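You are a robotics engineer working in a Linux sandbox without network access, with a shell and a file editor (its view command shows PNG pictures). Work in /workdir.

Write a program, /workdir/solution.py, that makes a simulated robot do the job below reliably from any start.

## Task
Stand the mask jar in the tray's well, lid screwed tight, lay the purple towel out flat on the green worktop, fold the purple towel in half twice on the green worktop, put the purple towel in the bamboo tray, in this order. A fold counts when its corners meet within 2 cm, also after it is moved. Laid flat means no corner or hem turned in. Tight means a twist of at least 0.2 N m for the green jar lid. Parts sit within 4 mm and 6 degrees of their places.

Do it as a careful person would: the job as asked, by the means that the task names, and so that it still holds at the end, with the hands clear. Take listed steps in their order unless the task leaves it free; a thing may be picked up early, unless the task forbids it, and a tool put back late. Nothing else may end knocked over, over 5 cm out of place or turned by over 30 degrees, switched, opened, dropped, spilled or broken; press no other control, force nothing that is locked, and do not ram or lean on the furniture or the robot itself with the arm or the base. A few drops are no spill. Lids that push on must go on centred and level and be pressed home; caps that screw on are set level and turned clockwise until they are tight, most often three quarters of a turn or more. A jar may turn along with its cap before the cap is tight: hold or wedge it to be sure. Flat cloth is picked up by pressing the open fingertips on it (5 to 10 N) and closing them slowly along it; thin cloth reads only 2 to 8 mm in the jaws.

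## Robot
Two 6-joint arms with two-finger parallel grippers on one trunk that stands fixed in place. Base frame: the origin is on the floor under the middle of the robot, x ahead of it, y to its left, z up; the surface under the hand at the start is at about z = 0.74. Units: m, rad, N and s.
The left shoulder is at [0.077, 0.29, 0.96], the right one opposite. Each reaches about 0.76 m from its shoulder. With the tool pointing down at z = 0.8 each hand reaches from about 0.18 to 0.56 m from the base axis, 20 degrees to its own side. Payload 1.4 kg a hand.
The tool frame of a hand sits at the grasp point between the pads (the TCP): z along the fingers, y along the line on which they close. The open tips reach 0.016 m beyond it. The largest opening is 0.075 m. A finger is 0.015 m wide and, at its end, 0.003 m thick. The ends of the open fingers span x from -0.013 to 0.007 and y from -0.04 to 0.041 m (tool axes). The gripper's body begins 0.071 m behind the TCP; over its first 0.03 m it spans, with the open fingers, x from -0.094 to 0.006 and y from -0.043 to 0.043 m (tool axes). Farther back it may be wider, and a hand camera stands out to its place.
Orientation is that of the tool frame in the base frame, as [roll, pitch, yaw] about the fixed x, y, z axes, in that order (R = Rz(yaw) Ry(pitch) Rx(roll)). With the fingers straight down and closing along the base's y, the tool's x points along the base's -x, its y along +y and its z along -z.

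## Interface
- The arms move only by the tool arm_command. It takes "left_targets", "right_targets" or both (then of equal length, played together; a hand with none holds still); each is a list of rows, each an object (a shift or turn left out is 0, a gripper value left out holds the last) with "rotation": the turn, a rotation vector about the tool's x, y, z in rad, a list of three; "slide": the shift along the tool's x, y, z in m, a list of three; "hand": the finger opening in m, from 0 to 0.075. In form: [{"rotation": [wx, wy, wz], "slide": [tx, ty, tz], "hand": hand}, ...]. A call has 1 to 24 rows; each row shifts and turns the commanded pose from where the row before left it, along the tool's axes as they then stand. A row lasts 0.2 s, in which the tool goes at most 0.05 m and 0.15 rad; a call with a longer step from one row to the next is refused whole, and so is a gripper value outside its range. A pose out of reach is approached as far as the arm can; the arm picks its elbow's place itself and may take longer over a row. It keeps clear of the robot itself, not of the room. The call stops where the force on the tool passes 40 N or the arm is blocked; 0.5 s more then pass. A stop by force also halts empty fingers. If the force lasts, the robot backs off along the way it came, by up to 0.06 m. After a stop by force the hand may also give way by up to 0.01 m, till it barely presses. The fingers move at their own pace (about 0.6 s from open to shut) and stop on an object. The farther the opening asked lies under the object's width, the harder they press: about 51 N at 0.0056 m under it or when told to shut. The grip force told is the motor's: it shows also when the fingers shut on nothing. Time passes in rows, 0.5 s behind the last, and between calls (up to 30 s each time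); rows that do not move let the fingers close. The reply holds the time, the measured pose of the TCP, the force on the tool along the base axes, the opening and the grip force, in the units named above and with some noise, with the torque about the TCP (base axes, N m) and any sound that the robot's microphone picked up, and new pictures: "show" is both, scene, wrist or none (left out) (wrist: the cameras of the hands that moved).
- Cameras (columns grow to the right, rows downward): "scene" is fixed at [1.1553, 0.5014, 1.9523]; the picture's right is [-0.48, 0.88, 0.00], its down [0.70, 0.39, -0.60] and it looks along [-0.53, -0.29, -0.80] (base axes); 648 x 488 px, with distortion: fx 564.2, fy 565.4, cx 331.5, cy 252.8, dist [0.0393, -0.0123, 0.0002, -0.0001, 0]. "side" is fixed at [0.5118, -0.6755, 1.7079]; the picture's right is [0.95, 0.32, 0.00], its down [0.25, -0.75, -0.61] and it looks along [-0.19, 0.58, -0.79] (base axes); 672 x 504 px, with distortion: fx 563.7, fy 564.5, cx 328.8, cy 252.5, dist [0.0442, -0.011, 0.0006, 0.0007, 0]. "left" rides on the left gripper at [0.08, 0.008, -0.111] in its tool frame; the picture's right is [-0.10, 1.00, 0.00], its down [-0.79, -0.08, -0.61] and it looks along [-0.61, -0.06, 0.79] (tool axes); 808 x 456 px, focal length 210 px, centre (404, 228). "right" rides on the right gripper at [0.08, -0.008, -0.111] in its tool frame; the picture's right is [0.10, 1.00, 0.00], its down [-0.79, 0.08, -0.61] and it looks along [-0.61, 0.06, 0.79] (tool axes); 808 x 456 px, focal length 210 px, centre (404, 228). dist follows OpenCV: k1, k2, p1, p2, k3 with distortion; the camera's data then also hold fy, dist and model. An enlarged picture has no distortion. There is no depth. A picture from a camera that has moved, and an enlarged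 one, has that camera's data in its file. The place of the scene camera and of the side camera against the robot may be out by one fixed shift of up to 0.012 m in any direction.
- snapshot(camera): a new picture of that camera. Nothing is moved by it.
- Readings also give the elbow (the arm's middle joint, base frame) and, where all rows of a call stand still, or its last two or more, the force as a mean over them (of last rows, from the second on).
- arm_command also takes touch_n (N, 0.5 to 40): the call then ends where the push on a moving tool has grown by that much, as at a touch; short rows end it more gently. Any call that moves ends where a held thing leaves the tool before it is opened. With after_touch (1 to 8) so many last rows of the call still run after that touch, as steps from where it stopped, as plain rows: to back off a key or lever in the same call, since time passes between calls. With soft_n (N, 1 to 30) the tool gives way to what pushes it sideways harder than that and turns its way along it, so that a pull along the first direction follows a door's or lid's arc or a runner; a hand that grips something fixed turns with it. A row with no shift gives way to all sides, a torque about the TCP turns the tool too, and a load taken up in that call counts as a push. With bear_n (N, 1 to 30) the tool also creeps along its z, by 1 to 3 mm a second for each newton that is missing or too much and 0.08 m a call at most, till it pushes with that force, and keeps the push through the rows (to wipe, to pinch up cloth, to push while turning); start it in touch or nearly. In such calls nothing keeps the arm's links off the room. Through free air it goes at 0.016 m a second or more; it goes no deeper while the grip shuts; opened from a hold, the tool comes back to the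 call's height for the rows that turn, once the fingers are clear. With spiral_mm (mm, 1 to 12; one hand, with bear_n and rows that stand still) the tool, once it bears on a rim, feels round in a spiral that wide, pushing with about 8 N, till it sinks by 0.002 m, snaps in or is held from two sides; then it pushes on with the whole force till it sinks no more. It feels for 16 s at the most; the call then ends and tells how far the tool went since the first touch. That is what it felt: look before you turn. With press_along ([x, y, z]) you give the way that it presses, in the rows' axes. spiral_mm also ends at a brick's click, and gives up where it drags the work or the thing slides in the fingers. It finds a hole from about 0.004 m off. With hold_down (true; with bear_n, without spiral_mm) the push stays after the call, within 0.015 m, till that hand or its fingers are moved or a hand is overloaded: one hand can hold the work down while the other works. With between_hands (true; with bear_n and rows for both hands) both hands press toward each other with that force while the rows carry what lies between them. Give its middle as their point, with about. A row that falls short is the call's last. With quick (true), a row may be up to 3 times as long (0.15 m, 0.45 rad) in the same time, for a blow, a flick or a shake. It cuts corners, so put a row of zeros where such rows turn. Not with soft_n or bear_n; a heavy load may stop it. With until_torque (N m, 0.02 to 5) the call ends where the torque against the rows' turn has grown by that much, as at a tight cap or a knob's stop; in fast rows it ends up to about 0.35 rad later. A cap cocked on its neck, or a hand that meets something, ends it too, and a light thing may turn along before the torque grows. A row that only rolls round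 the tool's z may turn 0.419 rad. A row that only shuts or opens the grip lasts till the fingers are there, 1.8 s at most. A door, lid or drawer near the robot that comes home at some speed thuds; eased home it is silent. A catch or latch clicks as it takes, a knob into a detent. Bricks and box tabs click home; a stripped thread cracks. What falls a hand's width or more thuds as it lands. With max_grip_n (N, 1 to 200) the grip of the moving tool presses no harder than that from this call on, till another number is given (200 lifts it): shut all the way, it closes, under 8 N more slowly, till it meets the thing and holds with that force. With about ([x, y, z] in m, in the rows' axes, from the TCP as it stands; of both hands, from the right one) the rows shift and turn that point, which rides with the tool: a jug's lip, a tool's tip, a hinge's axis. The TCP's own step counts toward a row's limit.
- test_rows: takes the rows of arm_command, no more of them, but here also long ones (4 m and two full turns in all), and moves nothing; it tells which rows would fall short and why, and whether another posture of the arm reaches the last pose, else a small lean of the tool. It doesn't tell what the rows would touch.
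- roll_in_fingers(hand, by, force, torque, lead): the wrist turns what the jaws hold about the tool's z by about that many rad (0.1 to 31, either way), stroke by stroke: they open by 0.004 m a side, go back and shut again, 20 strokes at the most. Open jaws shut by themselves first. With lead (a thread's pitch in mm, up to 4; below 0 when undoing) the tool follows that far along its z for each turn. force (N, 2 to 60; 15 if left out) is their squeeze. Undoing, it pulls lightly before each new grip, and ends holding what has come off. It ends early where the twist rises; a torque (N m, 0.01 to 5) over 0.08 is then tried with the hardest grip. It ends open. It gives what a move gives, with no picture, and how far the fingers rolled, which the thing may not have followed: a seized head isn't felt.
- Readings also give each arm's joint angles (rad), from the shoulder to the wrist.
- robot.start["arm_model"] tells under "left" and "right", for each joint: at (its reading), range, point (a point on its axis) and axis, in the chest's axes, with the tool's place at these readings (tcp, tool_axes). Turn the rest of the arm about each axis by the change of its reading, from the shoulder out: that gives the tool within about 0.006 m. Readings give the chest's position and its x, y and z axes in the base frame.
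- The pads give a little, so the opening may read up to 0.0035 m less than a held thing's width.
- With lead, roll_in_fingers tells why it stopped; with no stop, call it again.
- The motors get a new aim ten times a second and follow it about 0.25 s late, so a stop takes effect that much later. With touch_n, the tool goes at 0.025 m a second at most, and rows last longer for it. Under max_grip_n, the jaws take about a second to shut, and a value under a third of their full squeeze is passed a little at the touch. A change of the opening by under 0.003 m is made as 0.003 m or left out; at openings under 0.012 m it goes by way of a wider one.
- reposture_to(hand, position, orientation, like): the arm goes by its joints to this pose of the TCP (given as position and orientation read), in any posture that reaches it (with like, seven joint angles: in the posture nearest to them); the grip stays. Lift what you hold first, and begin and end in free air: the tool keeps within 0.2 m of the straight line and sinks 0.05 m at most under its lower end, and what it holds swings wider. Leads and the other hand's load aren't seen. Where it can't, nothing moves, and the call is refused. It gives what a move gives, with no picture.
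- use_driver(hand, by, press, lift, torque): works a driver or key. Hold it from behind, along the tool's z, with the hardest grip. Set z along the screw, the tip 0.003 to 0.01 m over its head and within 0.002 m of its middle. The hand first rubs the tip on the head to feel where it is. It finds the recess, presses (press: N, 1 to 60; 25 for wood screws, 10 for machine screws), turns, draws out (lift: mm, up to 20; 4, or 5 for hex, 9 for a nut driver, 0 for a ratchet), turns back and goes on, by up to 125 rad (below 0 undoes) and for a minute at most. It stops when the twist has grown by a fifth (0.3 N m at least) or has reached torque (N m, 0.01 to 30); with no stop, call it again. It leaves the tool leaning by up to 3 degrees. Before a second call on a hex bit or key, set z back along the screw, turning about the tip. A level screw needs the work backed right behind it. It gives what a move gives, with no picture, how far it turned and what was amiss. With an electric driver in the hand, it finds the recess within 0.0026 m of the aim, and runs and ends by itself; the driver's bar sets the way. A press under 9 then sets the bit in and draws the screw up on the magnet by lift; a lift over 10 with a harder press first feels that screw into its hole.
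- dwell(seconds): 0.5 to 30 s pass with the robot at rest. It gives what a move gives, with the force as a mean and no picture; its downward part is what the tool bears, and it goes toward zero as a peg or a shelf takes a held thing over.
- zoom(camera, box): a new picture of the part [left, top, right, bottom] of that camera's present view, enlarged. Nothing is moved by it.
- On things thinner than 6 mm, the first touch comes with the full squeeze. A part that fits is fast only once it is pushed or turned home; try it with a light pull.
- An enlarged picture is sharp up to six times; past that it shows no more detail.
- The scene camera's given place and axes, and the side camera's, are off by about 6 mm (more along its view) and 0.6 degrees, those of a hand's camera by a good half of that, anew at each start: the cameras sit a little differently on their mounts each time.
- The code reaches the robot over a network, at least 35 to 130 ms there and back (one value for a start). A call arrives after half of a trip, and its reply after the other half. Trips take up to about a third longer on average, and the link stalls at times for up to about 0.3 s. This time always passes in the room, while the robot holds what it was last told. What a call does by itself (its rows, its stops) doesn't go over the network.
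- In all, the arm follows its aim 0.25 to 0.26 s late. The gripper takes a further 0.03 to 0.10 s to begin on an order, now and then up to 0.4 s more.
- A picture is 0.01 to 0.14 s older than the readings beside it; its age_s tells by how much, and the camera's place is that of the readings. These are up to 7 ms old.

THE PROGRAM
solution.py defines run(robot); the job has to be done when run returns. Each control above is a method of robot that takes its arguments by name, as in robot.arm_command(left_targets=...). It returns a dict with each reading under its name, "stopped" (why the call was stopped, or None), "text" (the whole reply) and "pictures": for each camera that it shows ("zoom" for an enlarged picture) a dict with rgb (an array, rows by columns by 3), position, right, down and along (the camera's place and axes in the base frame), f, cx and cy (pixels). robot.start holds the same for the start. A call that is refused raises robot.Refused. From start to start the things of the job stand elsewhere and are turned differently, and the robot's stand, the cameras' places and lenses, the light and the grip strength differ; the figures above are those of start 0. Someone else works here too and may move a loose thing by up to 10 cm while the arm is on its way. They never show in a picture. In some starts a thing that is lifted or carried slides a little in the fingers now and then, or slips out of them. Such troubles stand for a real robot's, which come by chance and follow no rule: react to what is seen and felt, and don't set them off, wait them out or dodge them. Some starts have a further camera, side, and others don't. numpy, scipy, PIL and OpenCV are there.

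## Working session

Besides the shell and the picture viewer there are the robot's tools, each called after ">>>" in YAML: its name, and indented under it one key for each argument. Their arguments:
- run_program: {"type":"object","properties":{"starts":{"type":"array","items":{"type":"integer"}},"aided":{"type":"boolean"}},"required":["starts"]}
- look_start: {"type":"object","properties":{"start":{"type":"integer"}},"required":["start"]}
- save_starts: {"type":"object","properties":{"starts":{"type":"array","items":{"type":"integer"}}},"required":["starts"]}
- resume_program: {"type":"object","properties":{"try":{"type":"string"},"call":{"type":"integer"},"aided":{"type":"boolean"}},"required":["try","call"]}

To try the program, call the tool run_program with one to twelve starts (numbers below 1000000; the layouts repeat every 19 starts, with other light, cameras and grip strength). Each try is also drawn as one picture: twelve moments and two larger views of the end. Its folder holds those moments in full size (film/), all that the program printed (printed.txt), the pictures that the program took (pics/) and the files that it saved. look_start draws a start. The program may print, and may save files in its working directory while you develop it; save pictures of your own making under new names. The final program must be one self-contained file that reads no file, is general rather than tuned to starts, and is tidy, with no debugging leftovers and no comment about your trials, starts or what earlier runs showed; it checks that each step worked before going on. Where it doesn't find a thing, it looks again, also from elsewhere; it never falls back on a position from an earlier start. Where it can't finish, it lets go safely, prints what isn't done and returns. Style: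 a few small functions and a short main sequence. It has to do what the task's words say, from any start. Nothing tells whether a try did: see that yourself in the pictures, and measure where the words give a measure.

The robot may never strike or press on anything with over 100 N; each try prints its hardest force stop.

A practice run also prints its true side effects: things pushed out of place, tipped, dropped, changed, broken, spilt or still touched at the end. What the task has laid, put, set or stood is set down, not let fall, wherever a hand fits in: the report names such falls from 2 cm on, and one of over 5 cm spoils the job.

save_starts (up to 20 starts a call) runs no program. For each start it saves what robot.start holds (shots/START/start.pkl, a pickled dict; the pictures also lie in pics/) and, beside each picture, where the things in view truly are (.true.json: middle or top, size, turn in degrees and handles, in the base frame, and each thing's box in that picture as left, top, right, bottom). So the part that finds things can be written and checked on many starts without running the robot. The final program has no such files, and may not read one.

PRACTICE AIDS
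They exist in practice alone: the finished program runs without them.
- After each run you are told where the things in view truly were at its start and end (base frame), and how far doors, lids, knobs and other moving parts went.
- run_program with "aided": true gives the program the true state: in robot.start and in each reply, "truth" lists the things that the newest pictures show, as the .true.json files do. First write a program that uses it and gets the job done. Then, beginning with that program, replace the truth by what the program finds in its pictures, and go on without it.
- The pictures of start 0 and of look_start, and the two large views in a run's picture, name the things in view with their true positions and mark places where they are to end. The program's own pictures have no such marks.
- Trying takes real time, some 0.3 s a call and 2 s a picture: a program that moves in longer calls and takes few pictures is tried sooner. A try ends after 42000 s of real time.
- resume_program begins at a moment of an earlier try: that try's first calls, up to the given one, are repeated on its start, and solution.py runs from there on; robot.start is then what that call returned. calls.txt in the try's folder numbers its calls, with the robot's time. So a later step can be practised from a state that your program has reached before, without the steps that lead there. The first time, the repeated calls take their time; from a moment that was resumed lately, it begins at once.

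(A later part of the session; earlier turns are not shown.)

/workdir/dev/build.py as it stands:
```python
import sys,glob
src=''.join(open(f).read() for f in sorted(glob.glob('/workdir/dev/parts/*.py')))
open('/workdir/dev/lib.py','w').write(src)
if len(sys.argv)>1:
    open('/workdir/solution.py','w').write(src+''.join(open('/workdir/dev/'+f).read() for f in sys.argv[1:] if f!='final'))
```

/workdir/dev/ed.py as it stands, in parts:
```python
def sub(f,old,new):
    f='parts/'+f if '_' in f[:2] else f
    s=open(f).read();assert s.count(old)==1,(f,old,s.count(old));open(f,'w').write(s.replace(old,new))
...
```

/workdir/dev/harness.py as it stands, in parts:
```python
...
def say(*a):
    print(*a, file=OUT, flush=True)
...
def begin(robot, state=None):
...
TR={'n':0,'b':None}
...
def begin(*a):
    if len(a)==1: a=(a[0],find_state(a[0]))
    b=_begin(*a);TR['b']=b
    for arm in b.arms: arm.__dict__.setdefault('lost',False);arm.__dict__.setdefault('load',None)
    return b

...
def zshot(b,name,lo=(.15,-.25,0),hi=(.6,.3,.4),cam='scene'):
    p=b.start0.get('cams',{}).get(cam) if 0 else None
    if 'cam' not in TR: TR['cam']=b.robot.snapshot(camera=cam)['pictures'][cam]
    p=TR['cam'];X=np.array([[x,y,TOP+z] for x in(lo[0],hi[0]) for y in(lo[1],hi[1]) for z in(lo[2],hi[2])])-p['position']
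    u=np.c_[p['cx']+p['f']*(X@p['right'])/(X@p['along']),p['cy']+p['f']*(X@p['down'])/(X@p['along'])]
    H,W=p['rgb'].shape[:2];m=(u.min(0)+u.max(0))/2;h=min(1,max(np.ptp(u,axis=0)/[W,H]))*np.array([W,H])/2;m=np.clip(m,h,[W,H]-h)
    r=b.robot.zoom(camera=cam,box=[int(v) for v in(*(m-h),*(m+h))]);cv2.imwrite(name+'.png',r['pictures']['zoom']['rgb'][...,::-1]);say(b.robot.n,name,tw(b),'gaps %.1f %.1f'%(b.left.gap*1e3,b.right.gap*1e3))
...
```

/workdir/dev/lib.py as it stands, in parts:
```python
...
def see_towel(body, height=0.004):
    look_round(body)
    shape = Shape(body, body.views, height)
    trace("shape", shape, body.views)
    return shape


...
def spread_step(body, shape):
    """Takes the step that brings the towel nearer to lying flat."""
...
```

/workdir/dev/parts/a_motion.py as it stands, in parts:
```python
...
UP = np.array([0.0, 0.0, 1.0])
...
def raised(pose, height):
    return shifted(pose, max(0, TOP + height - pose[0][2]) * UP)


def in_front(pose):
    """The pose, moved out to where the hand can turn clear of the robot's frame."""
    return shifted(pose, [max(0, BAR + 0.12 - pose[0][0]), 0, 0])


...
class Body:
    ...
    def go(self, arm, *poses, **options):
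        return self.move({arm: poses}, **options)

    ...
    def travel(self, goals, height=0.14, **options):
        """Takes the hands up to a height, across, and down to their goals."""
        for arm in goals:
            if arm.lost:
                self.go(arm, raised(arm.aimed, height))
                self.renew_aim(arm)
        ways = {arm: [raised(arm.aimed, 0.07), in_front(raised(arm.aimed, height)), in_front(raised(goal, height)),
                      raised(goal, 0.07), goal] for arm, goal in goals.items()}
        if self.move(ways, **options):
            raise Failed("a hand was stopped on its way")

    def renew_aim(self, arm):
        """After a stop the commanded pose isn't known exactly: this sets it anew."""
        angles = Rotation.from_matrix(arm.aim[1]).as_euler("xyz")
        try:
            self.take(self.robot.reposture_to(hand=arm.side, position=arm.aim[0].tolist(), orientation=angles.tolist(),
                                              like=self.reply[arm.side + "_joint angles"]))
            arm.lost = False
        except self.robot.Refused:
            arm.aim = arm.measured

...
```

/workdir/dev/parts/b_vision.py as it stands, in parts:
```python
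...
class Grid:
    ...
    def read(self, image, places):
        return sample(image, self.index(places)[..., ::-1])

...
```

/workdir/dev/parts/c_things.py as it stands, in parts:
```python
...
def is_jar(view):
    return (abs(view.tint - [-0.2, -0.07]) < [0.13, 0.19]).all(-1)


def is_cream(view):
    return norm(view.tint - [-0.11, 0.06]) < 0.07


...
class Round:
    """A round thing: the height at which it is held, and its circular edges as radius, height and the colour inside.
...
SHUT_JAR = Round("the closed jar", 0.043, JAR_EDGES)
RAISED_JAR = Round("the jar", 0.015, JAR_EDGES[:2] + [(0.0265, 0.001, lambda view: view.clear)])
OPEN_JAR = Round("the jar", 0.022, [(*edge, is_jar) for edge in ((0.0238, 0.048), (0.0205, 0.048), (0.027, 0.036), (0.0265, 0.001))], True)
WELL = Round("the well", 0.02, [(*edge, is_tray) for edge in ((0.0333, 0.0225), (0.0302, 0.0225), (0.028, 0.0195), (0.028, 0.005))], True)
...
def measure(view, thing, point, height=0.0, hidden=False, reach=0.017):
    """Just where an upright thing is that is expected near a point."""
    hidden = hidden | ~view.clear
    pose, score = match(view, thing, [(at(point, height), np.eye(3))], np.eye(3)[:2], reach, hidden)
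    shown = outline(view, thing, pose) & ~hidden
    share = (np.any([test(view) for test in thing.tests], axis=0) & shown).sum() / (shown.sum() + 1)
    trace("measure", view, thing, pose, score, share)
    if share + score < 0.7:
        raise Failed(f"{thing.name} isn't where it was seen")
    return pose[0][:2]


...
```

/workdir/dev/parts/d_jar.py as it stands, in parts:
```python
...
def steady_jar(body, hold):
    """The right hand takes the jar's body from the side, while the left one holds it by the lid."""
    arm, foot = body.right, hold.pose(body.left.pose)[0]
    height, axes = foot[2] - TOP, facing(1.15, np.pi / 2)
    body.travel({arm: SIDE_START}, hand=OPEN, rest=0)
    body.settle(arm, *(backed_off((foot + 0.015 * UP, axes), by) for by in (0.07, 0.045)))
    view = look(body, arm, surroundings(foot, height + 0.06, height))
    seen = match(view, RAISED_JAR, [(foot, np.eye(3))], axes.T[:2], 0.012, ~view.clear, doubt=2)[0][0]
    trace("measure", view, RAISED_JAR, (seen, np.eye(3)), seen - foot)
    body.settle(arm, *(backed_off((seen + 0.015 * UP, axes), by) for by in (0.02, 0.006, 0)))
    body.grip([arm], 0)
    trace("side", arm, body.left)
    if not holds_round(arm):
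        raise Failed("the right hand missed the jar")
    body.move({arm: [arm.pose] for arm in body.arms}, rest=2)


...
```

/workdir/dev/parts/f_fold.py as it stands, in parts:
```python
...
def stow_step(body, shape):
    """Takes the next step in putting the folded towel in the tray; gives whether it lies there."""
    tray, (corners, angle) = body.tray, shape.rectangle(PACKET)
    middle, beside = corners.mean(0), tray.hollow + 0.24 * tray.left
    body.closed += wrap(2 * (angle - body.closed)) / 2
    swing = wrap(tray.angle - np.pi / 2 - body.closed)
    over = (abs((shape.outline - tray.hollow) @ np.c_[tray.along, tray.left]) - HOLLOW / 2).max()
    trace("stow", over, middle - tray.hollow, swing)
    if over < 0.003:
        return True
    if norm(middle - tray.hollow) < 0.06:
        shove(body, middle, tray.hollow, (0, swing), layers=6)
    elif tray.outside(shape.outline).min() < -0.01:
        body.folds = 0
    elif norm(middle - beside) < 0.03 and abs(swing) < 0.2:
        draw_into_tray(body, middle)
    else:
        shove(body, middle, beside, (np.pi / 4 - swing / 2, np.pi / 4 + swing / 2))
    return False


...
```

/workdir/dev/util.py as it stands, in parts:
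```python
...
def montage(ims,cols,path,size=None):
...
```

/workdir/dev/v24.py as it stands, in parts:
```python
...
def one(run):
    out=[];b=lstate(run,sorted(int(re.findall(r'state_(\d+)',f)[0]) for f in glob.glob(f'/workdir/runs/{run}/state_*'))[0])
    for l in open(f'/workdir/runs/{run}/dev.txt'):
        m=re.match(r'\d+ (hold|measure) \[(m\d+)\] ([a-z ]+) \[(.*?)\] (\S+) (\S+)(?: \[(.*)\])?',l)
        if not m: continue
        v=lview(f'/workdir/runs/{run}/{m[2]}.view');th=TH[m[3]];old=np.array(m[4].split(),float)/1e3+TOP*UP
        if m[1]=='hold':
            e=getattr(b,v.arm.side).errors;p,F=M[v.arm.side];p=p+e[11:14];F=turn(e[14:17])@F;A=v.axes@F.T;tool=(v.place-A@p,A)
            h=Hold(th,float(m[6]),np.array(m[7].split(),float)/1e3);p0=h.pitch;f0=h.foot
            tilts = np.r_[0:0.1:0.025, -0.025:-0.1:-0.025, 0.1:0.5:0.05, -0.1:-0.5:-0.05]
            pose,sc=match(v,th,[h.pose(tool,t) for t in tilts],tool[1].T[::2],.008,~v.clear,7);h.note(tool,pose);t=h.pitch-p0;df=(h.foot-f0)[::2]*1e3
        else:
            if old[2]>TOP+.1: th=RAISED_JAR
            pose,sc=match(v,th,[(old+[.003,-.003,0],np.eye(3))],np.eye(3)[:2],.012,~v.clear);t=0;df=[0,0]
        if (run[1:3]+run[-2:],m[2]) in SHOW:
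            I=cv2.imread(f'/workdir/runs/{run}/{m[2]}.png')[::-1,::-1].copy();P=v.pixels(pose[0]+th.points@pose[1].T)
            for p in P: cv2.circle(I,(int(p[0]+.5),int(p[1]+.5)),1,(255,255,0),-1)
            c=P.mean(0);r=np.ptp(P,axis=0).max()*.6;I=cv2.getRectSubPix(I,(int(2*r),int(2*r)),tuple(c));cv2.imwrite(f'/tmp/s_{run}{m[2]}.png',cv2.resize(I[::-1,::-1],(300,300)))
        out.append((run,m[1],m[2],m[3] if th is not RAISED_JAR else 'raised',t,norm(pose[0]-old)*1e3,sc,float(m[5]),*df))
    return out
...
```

```bash
cd /workdir/runs; for s in 90 91 93 95 97 98 99 88 92 96; do echo $s $(grep " stow " 093_start$s/dev.txt | head -5 | cut -d' ' -f3- | sed 's/  */ /g' | tr '\n' '|'); done; sed -n '/^485 shape/,$p' 093_start89/dev.txt | head -14 | cut -c1-250; grep -v "^  !" 093_start97/dev.txt | head -22 | cut -c1-150; grep -B12 -A2 "missed the jar" 093_start96/dev.txt | cut -c1-220 | head -50
```

```text
90 0.30 [-12. 267.2] 1.65|0.23 [ 3.7 237.5] -3.11|0.23 [ 6.7 233.8] 3.05|0.23 [ 6.2 229.1] -3.04|0.24 [ 11. 237.8] 3.04|
91 0.30 [ 34.6 266.2] 1.64|0.23 [ 6.9 231.1] -3.11|0.24 [ 4.8 229.7] 2.97|0.23 [ 13.2 224.4] -3.04|0.23 [ 13.1 228.9] 3.00|
93 0.29 [132.2 266.8] 1.61|0.23 [ 18.9 240.3] 3.11|0.25 [ 5.7 249.4] -3.00|0.25 [ 2. 256.3] 3.00|
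95 0.29 [105.5 266.5] 1.57|0.23 [ 13.5 245. ] 3.14|0.24 [ 11.8 238.6] -3.04|0.24 [ 6.9 243. ] 3.00|0.23 [ 10.6 236. ] -3.04|
97 0.29 [120.5 267.5] 1.57|0.23 [ 17.5 244. ] 3.14|0.24 [ 16.6 247.4] -3.07|0.25 [ 7.9 255.2] 3.00|0.24 [ 15.6 246.1] -3.00|
98 0.29 [ 13.5 266. ] 1.57|0.23 [ 1. 235.] 3.14|0.23 [ 3. 228.9] -3.04|0.24 [ 0.3 240.9] 3.00|0.24 [ 1.9 237.4] -3.00|
99 0.30 [ -9.1 268. ] 1.64|0.23 [ 5.1 236.4] -3.11|0.24 [ 9. 243.1] 2.97|0.24 [ 7.9 236.4] -2.97|0.24 [ 5.9 244.6] 3.00|
88 0.29 [128.5 266.6] 1.54|0.23 [ 12. 239.8] 0.03491|-0.0065 [ 4. -1.9] -0.10|
92 0.29 [108.4 268.3] 1.54|0.23 [ 9. 248.1] 0.007353|-0.003995 [ 9. -5.4] 0.007936|
96 0.30 [-23.3 271.9] 1.56|0.23 [ -8. 238.4] 0.05574|0.007402 [ 2.9 -7.9] -0.14|-0.005964 [ 1.5 -4. ] -0.03534|
485 shape 0.531 [[480 -118 10] [610 -193 3] [516 215 8] [377 155 3]] open 0.51 top 50
485 grip [406.4 128.9] 0.24
488 pinch l [406 125 19] [0.01 -0.02 0.24] Fz 9.2 gap 4.3
488 grip [ 559.  -159.1] 0.32
491 pinch r [566 -154 21] [0.22 0.09 0.31] Fz 9.9 gap 6.2
507 shape 0.673 [[241 -45 3] [327 -222 3] [514 166 3] [254 262 6]] open 0.67 top 39
507 survey -0.45 [172.2  30.    3.6   9. ]
860 swept [393.5 179.5] [268.2   1.7] [161.6 -64.6] r [174 -56 19] [-0.29 0.05 -0.05] Fz -0.6 gap 39.9
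  ! 861 arm_command ["right hand out of reach, approached as far as the arm can: row 2 (row 2: the arm would meet the robot's body; short by 0.014 m and 0.0 rad)"]
  ! 864 arm_command ["right hand out of reach, approached as far as the arm can: row 1 (row 1: the arm would meet the robot's body; short by 0.033 m and 0.0 rad)"]
  ! 866 arm_command ["right hand out of reach, approached as far as the arm can: row 1 (row 1: the arm would meet the robot's body; short by 0.027 m and 0.0 rad)"]
866 FAILED a hand was stopped on its way
  ! 871 arm_command ["right hand out of reach, approached as far as the arm can: row 1 (row 1: the arm would meet the robot's body; short by 0.026 m and 0.0 rad)"]
871 FAILED a hand was stopped on its way
12 pick the jar 0.24 0.17
15 measure [m1] the jar [555.8 379.    0. ] 0.15 0.47
15 FAILED the jar isn't where it was seen
21 pick the jar 0.24 0.17
24 measure [m2] the jar [554.5 379.    0. ] 0.11 0.51
24 FAILED the jar isn't where it was seen
30 pick the jar 0.24 0.17
33 measure [m3] the jar [555.8 379.    0. ] 0.17 0.47
33 FAILED the jar isn't where it was seen
39 pick the jar 0.24 0.17
42 measure [m4] the jar [555.5 379.5   0. ] 0.14 0.48
42 FAILED the jar isn't where it was seen
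48 pick the jar 0.24 0.17
51 measure [m5] the jar [556.  379.5   0. ] 0.11 0.53
51 FAILED the jar isn't where it was seen
57 pick the jar 0.24 0.17
60 measure [m6] the jar [555.8 378.8   0. ] 0.15 0.47
60 FAILED the jar isn't where it was seen
66 pick the jar 0.24 0.17
69 measure [m7] the jar [555.8 379.5   0. ] 0.14 0.50
69 FAILED the jar isn't where it was seen
75 pick the jar 0.24 0.17
69 turned 3.00 l [453 260 58] [0.01 0.0 -1.42] Fz 13.9 gap 54.2
76 measure [m7] the closed jar [454.5 261.    0. ] 0.13 0.97
79 at l [455 259 54] [0.0 0.0 1.55] Fz 0.2 gap 75.0 [454.5 259.   53. ]
83 turned 6.00 l [456 257 51] [0.02 0.01 -1.44] Fz 16.2 gap 54.2
92 measure [m8] the fallen jar [457.  255.2   0. ] 0.14 [0. 0. 1.] 0.027
92 step [457.  255.2]
92 pick the closed jar 0 -0.11
95 measure [m9] the closed jar [457.5 255.    0. ] 0.17 0.96
98 at l [455 255 53] [0.0 -0.0 -0.11] Fz 0.3 gap 75.0 [455.5 255.2  53. ]
103 hold [m10] the closed jar [349.5 240.2 168.4] 0.20 0.00358 [-2.2 -0.  52.6]
108 measure [m11] the jar [347.9 240.9 174.4] [-1.6  0.7  6. ]
112 side r [348 241 188] [0.42 1.15 1.66] Fz 0.3 gap 59.2 l [349 238 220] [-0.01 0.01 1.29] Fz -0.5 gap 53.6
112 FAILED the right hand missed the jar
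133 measure [m12] the fallen jar [451.3 259.8   0. ] 0.14 [0. 0. 1.] 0.027
133 step [451.3 259.8]
133 pick the closed jar 0 -0.10
136 measure [m13] the closed jar [451.5 260.    0. ] 0.17 0.96
139 at l [450 260 52] [0.0 -0.0 -0.1] Fz 0.1 gap 75.0 [449.5 260.2  53. ]
144 hold [m14] the closed jar [350.6 240.2 169.2] 0.18 0.0004741 [-1.7 -0.  52.2]
149 measure [m15] the jar [348.1 241.3 175.4] [-2.5  1.1  6.2]
153 side r [348 241 190] [0.42 1.15 -2.79] Fz 1.3 gap 60.5 l [350 238 219] [-0.0 0.01 1.29] Fz -0.5 gap 53.9
153 FAILED the right hand missed the jar
174 measure [m16] the fallen jar [450.5 259.2   0. ] 0.14 [0. 0. 1.] 0.027
174 step [450.5 259.2]
```

```bash
cd /workdir/dev; cat mo.py; python3 - <<'EOF'
import cv2,numpy as np
L=[cv2.resize(cv2.imread('/workdir/runs/'+f),(640,361)) for f in('093_start97/m1.png','093_start96/m11.png','093_start96/m15.png','093_start96/m19.png')]
cv2.imwrite('/workdir/pics/m.png',np.vstack([np.hstack(L[:2]),np.hstack(L[2:])]))
EOF
cd ../runs; grep -h -A1 "measure .*the jar .*\] \[" 093_start*/dev.txt 090_start*/dev.txt | grep -v "^--" | sed -E 's/\[[-0-9. ]*\] Fz/Fz/g' | paste - - | cut -c1-200; grep "^  !" 093_start96/dev.txt | cut -c1-260 | head
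```

```text
import sys
from util import *
run=sys.argv[1];cols=int(sys.argv[2]);w=int(sys.argv[3])
import glob
def path(n):
    r,n=n.split('/') if '/' in n else (run,n)
    return glob.glob(f'/workdir/runs/{r}*/{n}.png')[0]
ims=[cv2.imread(path(n))[...,::-1] for n in sys.argv[4:]]
montage(ims,cols,'/workdir/pics/m.png',size=(w,w*ims[0].shape[0]//ims[0].shape[1]))
71 measure [m7] the jar [345.4 244.  165.3] [-4.1  1.8  1.2]	75 side r [350 243 182] Fz 0.4 gap 53.2 l [355 242 218] Fz -1.8 gap 54.5
91 measure [m9] the jar [356.8 238.6 169.7] [ 6.4 -2.9  2. ]	95 side r [357 239 185] Fz 0.1 gap 55.0 l [350 238 219] Fz -0.9 gap 53.8
86 measure [m9] the jar [349.3 241.1 169.9] [-3.   1.3  2.5]	90 side r [353 240 185] Fz 0.5 gap 54.2 l [357 240 220] Fz -0.4 gap 54.2
71 measure [m7] the jar [351.2 240.7 163.2] [ 0.   0.  -2.2]	75 side r [352 241 177] Fz 0.3 gap 53.2 l [351 238 219] Fz -2.1 gap 54.2
88 measure [m9] the jar [347.5 243.  169.5] [-3.2  1.4  1. ]	92 side r [347 243 184] Fz 0.0 gap 55.1 l [351 239 219] Fz -0.3 gap 54.4
105 measure [m11] the jar [349.  242.1 170.7] [-2.1  0.9  2. ]	109 side r [351 242 185] Fz 1.4 gap 54.7 l [355 241 221] Fz -1.1 gap 53.8
68 measure [m7] the jar [350.3 241.7 168.8] [-1.6  0.7  1. ]	72 side r [350 243 185] Fz 1.1 gap 55.2 l [352 239 220] Fz -0.9 gap 54.0
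108 measure [m11] the jar [347.9 240.9 174.4] [-1.6  0.7  6. ]	112 side r [348 241 188] Fz 0.3 gap 59.2 l [349 238 220] Fz -0.5 gap 53.6
149 measure [m15] the jar [348.1 241.3 175.4] [-2.5  1.1  6.2]	153 side r [348 241 190] Fz 1.3 gap 60.5 l [350 238 219] Fz -0.5 gap 53.9
190 measure [m19] the jar [347.3 239.7 174.2] [-2.1  0.9  6. ]	194 side r [348 240 187] Fz 1.6 gap 54.9 l [351 237 221] Fz -1.8 gap 53.9
86 measure [m9] the jar [348.3 242.9 166.6] [-3.   1.3  2. ]	90 side r [351 241 179] Fz 0.1 gap 53.6 l [354 241 216] Fz -0.6 gap 54.0
88 measure [m9] the jar [346.  240.8 168.1] [-2.3  1.   3.2]	92 side r [347 241 181] Fz 0.2 gap 55.4 l [349 238 218] Fz -1.1 gap 54.5
  ! 21 arm_command ['stopped in row 5 (left hand): the held thing left the tool; the commanded pose is now the measured one']
  ! 214 arm_command ['stopped in row 3 (left hand): the torque grew by the amount asked; the commanded pose is now the measured one']
```

View /workdir/pics/m.png

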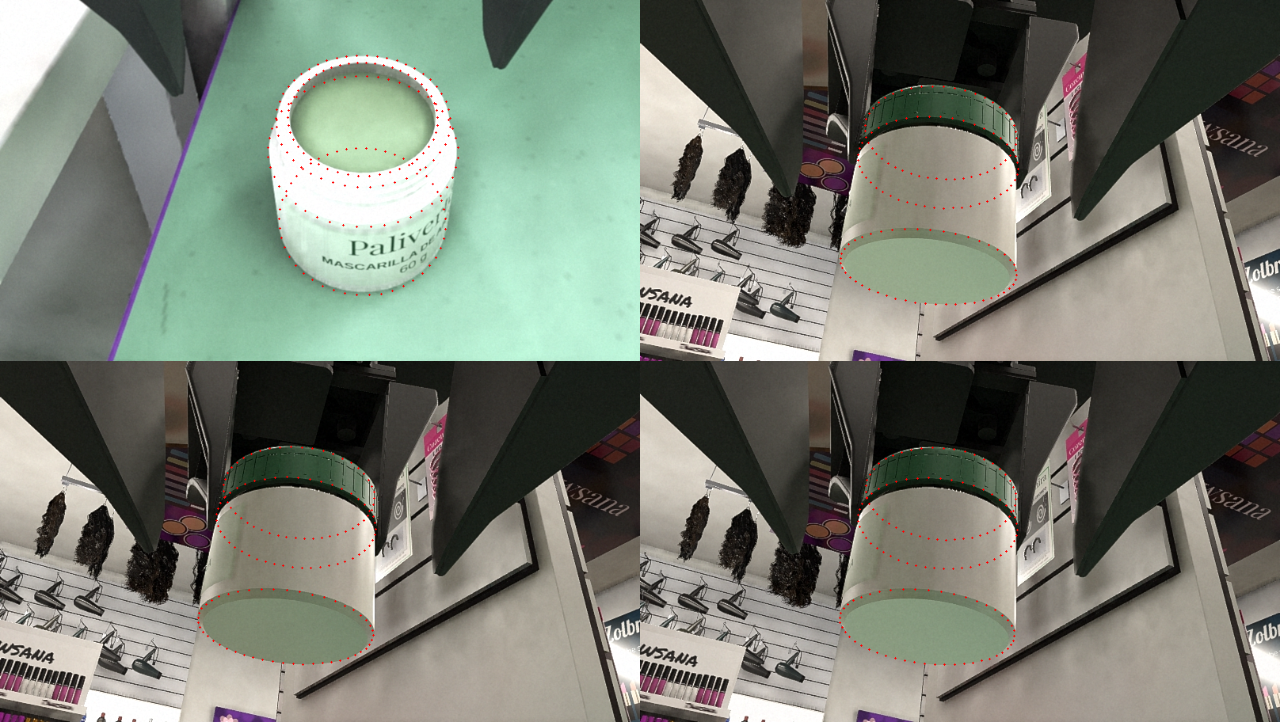

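```bash
cd /workdir/dev; cat > /tmp/e.py <<'EOF'
from ed import *
A='parts/a_motion.py';D='parts/d_jar.py';F='parts/f_fold.py';B='parts/b_vision.py';C='parts/c_things.py';E='parts/e_towel.py'
sub(C,'''OPEN_JAR = Round("the jar", 0.022, [(*edge, is_jar) for edge in ((0.0238, 0.048), (0.0205, 0.048), (0.027, 0.036), (0.0265, 0.001))], True)''',
'''OPEN_JAR = Round("the jar", 0.022, [(0.0238, 0.048, is_jar), (0.0205, 0.048, lambda view: is_jar(view) | is_cream(view)),
                                    (0.027, 0.036, is_jar), (0.0265, 0.001, is_jar)], True)''')
sub(C,"if share + score < 0.7:","if share + 2.5 * score < 0.72:")
s=open(D).read().replace("foot + 0.015 * UP","foot + RAISED_JAR.level * UP").replace("seen + 0.015 * UP","seen + RAISED_JAR.level * UP");open(D,'w').write(s)
sub(C,'RAISED_JAR = Round("the jar", 0.015,','RAISED_JAR = Round("the jar", 0.01,')
sub(F,'''(np.pi / 4 - swing / 2, np.pi / 4 + swing / 2))
''','''(np.pi / 4 - swing / 2, np.pi / 4 + swing / 2))
        body.closed += swing
''')
sub(A,'''                self.go(arm, raised(arm.aimed, height))
''','')
sub(A,'''        """After a stop the commanded pose isn't known exactly: this sets it anew."""
''','''        """After a stop the commanded pose isn't known exactly: this takes the hand into free air and sets it anew."""
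        self.go(arm, in_front(raised(arm.aimed, 0.09)))
''')
EOF
PYTHONPATH=. python3 /tmp/e.py; grep -h "measure" ../runs/093_start*/dev.txt | grep -v "fallen\|\] \[" | awk '{printf "%s %s %.2f %.2f %.2f\n", $4,$5, $(NF-1), $NF, $NF+2.5*$(NF-1)}' | sort -k5 -g | awk '{n[$2]++; if(n[$2]<4)print}'; cat mr.py; python3 mo.py 093_start93 6 300 $(cd ../runs/093_start93; ls o*.png | sed 's/.png//' | sort -k1.2n | head -30)
```

```text
['stopped in 0.00 0.00 0.00
['stopped in 0.00 0.00 0.00
['stopped in 0.00 0.00 0.00
the jar 0.11 0.51 0.79
the jar 0.13 0.47 0.79
the jar 0.13 0.47 0.79
the closed 0.10 0.96 1.21
the closed 0.10 0.97 1.22
the closed 0.14 0.87 1.22
the lid 0.11 0.98 1.25
the lid 0.12 0.96 1.26
the lid 0.12 0.98 1.28
the well 0.19 1.00 1.48
the well 0.22 1.00 1.55
the well 0.23 1.00 1.58
import sys,glob,re
from util import *
run=sys.argv[1];w=int(sys.argv[2]);n=int(sys.argv[3]);ims=[]
for s in sys.argv[4:]:
    s,_,k=s.partition(':');k=int(k or 0)
    fs=sorted(glob.glob(f'/workdir/runs/{run}_start{s}/o*.png'),key=lambda f:int(re.findall(r'o(\d+)',f)[-1]))[k:k+n];row=[]
    for f in fs:
        i=cv2.imread(f)[40:450,20:560,::-1];i=cv2.resize(i,(w,w*410//540),interpolation=cv2.INTER_AREA)
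        cv2.putText(i,s+'/'+re.findall(r'o(\d+)',f)[-1],(2,12),0,.42,(255,255,255),1);row.append(i)
    ims+=row+[0*row[0]]*(n-len(row))
montage(ims,n,'/workdir/pics/m.png')
```

View /workdir/pics/m.png

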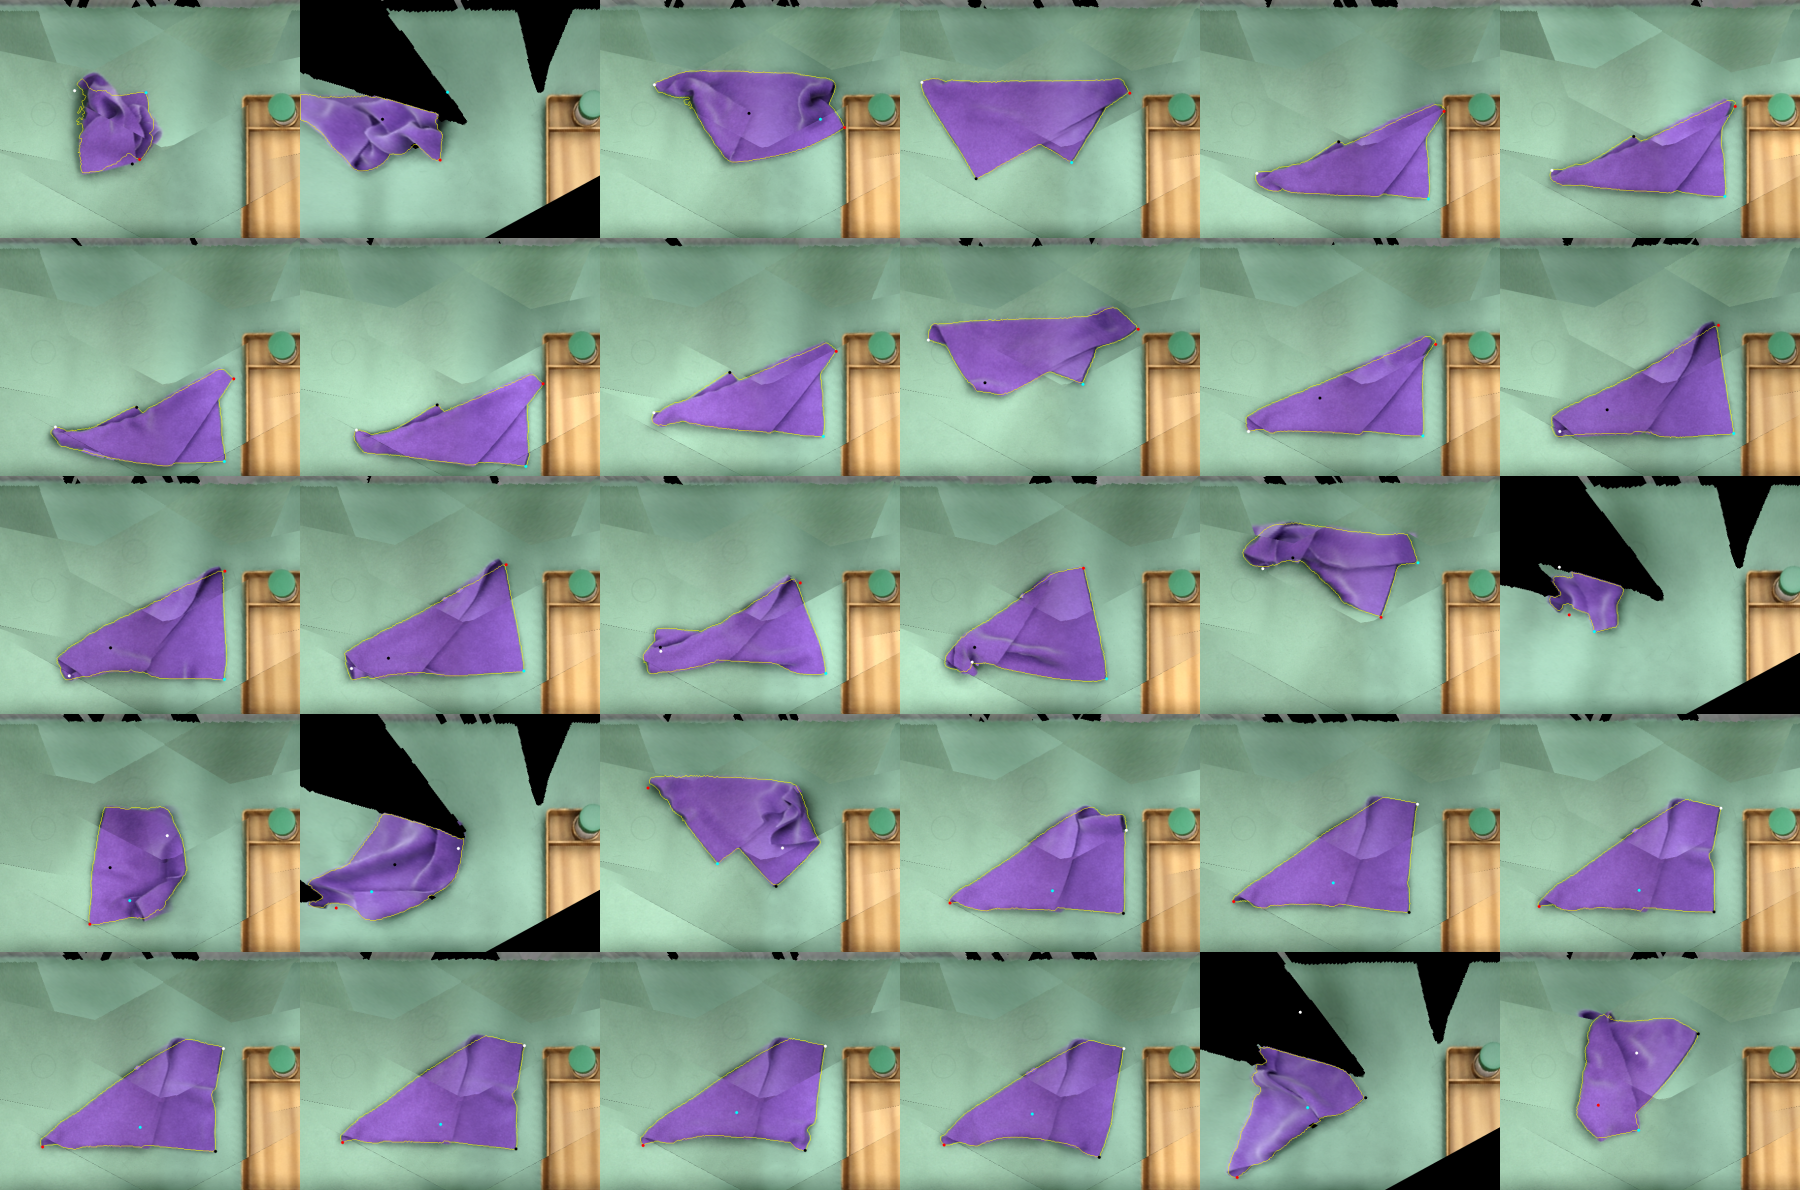

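```bash
cd /workdir/dev; cat q.py; cat > exp69.py <<'EOF'
Q=dict()
def pic(b,n):
    zshot(b,n,(.2,-.2,0),(.55,.35,.33));cam=TR.pop('cam')
    if 'side' in b.robot.start.get('pictures',{}) or Q.get('side'): zshot(b,n+'s',(.2,-.2,0),(.55,.35,.33),'side')
    TR['cam']=cam
_lead=lead
def lead(b,paths,**k):
    if k.get('step')==.048 and len(paths[b.left])>1:
        for i,j in((0,3),(3,5),(5,7)): _lead(b,{a:p[i:j] for a,p in paths.items()},**k);pic(b,f'a{j}')
    else:
        _lead(b,paths,**k)
        if k.get('step')==.048 or len(paths.get(b.left,[]))==2: pic(b,'a0' if k.get('step') else 'lift')
def run(robot):
    b=begin(robot)
    try:
        s=see_towel(b);b.shares=[s.share];spread_step(b,s);see_towel(b)
    except Exception:
        import traceback;say(traceback.format_exc())
EOF
python3 build.py harness.py exp69.py
```

```text
import re,sys,os
f=sys.argv[1];s=open(f).read()
s=re.sub(r"Q=dict\(.*","Q=dict(%s)"%sys.argv[2],s,count=1);open(f,'w').write(s);os.system('python3 build.py harness.py '+f)
```

>>> resume_program:
  try: "093_start93"
  call: 516
  aided: true

```text
start 93: the program ran to its end; ended at 1102 s after 30 calls; force stops 0; side effects: none; picture: runs/094_start93/film.png
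truly, at the start (base frame, m): mask jar middle [0.545, 0.267, 0.764], turned -86.0 degrees; green jar lid middle [0.253, 0.324, 0.747], turned 68.0 degrees; purple towel middle [0.439, 0.132, 0.765], its own corners [[0.364, 0.059, 0.743], [0.528, 0.044, 0.743], [0.533, 0.218, 0.766], [0.354, 0.078, 0.773]], 26% lying open; green worktop top [0.435, 0.038, 0.74], turned -90.0 degrees; tray top [0.301, -0.298, 0.745], turned -90.0 degrees; compact lid middle [0.305, 0.62, 0.814], turned to -0.0 degrees (shut 0.0, open 115.0); blush compact middle [0.305, 0.62, 0.805], turned -90.0 degrees; tester wipe middle [0.404, 0.567, 0.804], its own corners [[0.373, 0.6, 0.803], [0.375, 0.54, 0.803], [0.435, 0.534, 0.803], [0.433, 0.594, 0.803]], 100% lying open; stray mascara middle [0.395, 0.68, 0.86], turned 0.0 degrees; bamboo tray middle [0.337, -0.298, 0.753], turned -90.0 degrees; tester brush middle [0.338, 0.737, 0.808], turned 86.0 degrees; tester brush middle [0.338, 0.777, 0.808], turned 86.0 degrees; glass cloth middle [0.538, 0.638, 0.803], its own corners [[0.459, 0.71, 0.804], [0.467, 0.562, 0.803], [0.614, 0.567, 0.803], [0.606, 0.715, 0.803]], 100% lying open
truly, at the end (base frame, m): mask jar middle [0.47, -0.298, 0.769], turned 89.0 degrees; green jar lid middle [0.47, -0.298, 0.791], turned 68.0 degrees; purple towel middle [0.372, 0.052, 0.747], its own corners [[0.284, 0.293, 0.743], [0.33, 0.053, 0.743], [0.538, -0.139, 0.743], [0.272, -0.131, 0.744]], 61% lying open; green worktop top [0.435, 0.038, 0.74], turned -90.0 degrees; tray top [0.301, -0.298, 0.745], turned -90.0 degrees; tester wipe middle [0.404, 0.567, 0.804], its own corners [[0.373, 0.6, 0.803], [0.375, 0.54, 0.803], [0.435, 0.534, 0.803], [0.433, 0.594, 0.803]], 100% lying open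; compact lid middle [0.305, 0.62, 0.814], turned to -0.0 degrees (shut 0.0, open 115.0); bamboo tray middle [0.337, -0.298, 0.753], turned -90.0 degrees; pink scent flask middle [0.275, -0.583, 0.774], turned -85.0 degrees; blush compact middle [0.305, 0.62, 0.805], turned -90.0 degrees; atomiser pump middle [0.425, -0.603, 0.782], turned -90.0 degrees; stray mascara middle [0.395, 0.68, 0.86], turned 0.0 degrees; purple scent flask middle [0.291, -0.653, 0.774], turned -87.0 degrees; atomiser pump middle [0.425, -0.653, 0.782], turned -90.0 degrees; pump holder middle [0.425, -0.653, 0.769], turned -90.0 degrees; atomiser pump middle [0.425, -0.703, 0.782], turned -90.0 degrees
truly, parts that move: compact lid turns from 0 (shut) to 115 (open) degrees: -0 at the start, -0 to -0 on the way, -0 at the end
```

```bash
cd /workdir/dev; cut -c1-170 ../runs/094_start93/dev.txt; python3 mo.py 094_start93 3 520 lift a0 a3 a5 a7 $(cd ../runs/094_start93; ls o*.png | sed 's/.png//' | tail -1)
```

```text
from /workdir/runs/093_start93/state_516.pkl
519 shape 0.608 [[293 319 3] [339 76 3] [530 -128 3] [266 -108 8]] open 0.61 top 24
519 grip [298.9 283.5] -0.25
522 pinch l [307 283 23] [0.0 -0.02 -0.26] Fz 5.4 gap 6.5
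522 grip [283.9 -74.2] 0.04203
525 pinch r [284 -69 20] [0.01 0.02 0.04] Fz 4.2 gap 4.0
528 lift [[403 245 200] [424 76 80] [500 -140 5] [397 -85 197]] open 0.28 top 217 gaps 6.5 4.0
533 stretch 0.39 0.02748 0.0068 0.004
535 a0 [[440 262 274] [459 60 203] [501 -139 81] [437 -107 276]] open 0.25 top 304 gaps 6.5 4.0
537 a3 [[514 262 220] [534 59 157] [558 -138 32] [499 -107 225]] open 0.22 top 254 gaps 6.8 4.0
539 a5 [[427 263 163] [441 59 90] [519 -146 3] [429 -107 168]] open 0.3 top 183 gaps 6.5 4.0
541 a7 [[273 265 23] [329 59 8] [534 -137 3] [276 -108 21]] open 0.57 top 41 gaps 6.5 4.0
546 shape 0.608 [[280 294 3] [327 54 3] [535 -137 3] [269 -130 4]] open 0.61 top 24
```

View /workdir/pics/m.png

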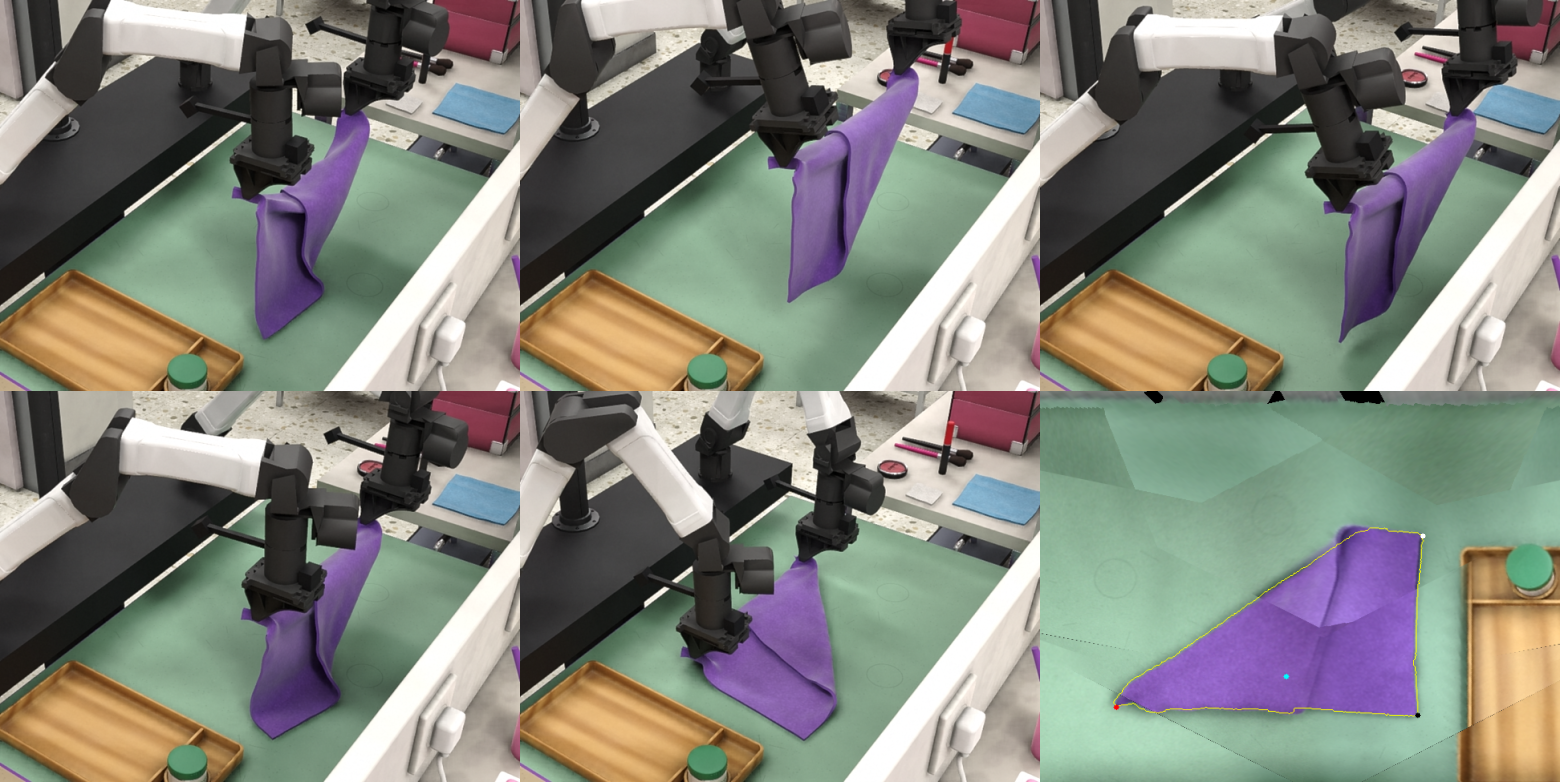

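```bash
cd /workdir/dev; cat > mr.py <<'EOF'
import sys,glob,re
from util import *
run=sys.argv[1];w=int(sys.argv[2]);n=int(sys.argv[3]);ims=[]
for s in sys.argv[4:]:
    s,_,k=s.partition(':');k=int(k or 0);d=f'/workdir/runs/{run}_start{s}/';fs=[];last=None
    for l in open(d+'dev.txt'):
        a=l.split()
        if len(a)<2 or a[0]=='!': continue
        if a[1]=='shape' and last!='pinch': fs.append([a[0],[],''])
        elif a[1]=='grip' and fs: fs[-1][1].append(np.array(re.search(r'\[(.*?)\]',l)[1].split(),float))
        elif a[1] in('stretch','swept','slid','FAILED') and fs: fs[-1][2]+={'stretch':'L','swept':'W','slid':'S','FAILED':'!'}[a[1]]
        last=a[1]
    row=[]
    for c,g,t in fs[k:k+n]:
        i=np.ascontiguousarray(cv2.imread(d+f'o{c}.png')[...,::-1]);H,W=i.shape[:2]
        for p in g: cv2.drawMarker(i,(int(W-(p[1]+330)/1.2),int(H-(p[0]-170)/1.2)),(0,255,0),1,16,3)
        i=cv2.resize(i[40:480,0:560],(w,w*440//560),interpolation=cv2.INTER_AREA)
        cv2.putText(i,s+'/'+c+t,(2,12),0,.42,(0,0,0),1);row.append(i)
    ims+=row+[0*row[0]]*(n-len(row))
montage(ims,n,'/workdir/pics/m.png')
EOF
python3 mr.py 093 210 9 89 89:9 90 90:9 99 99:9 94 98 91
```

```text
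(no output)
```

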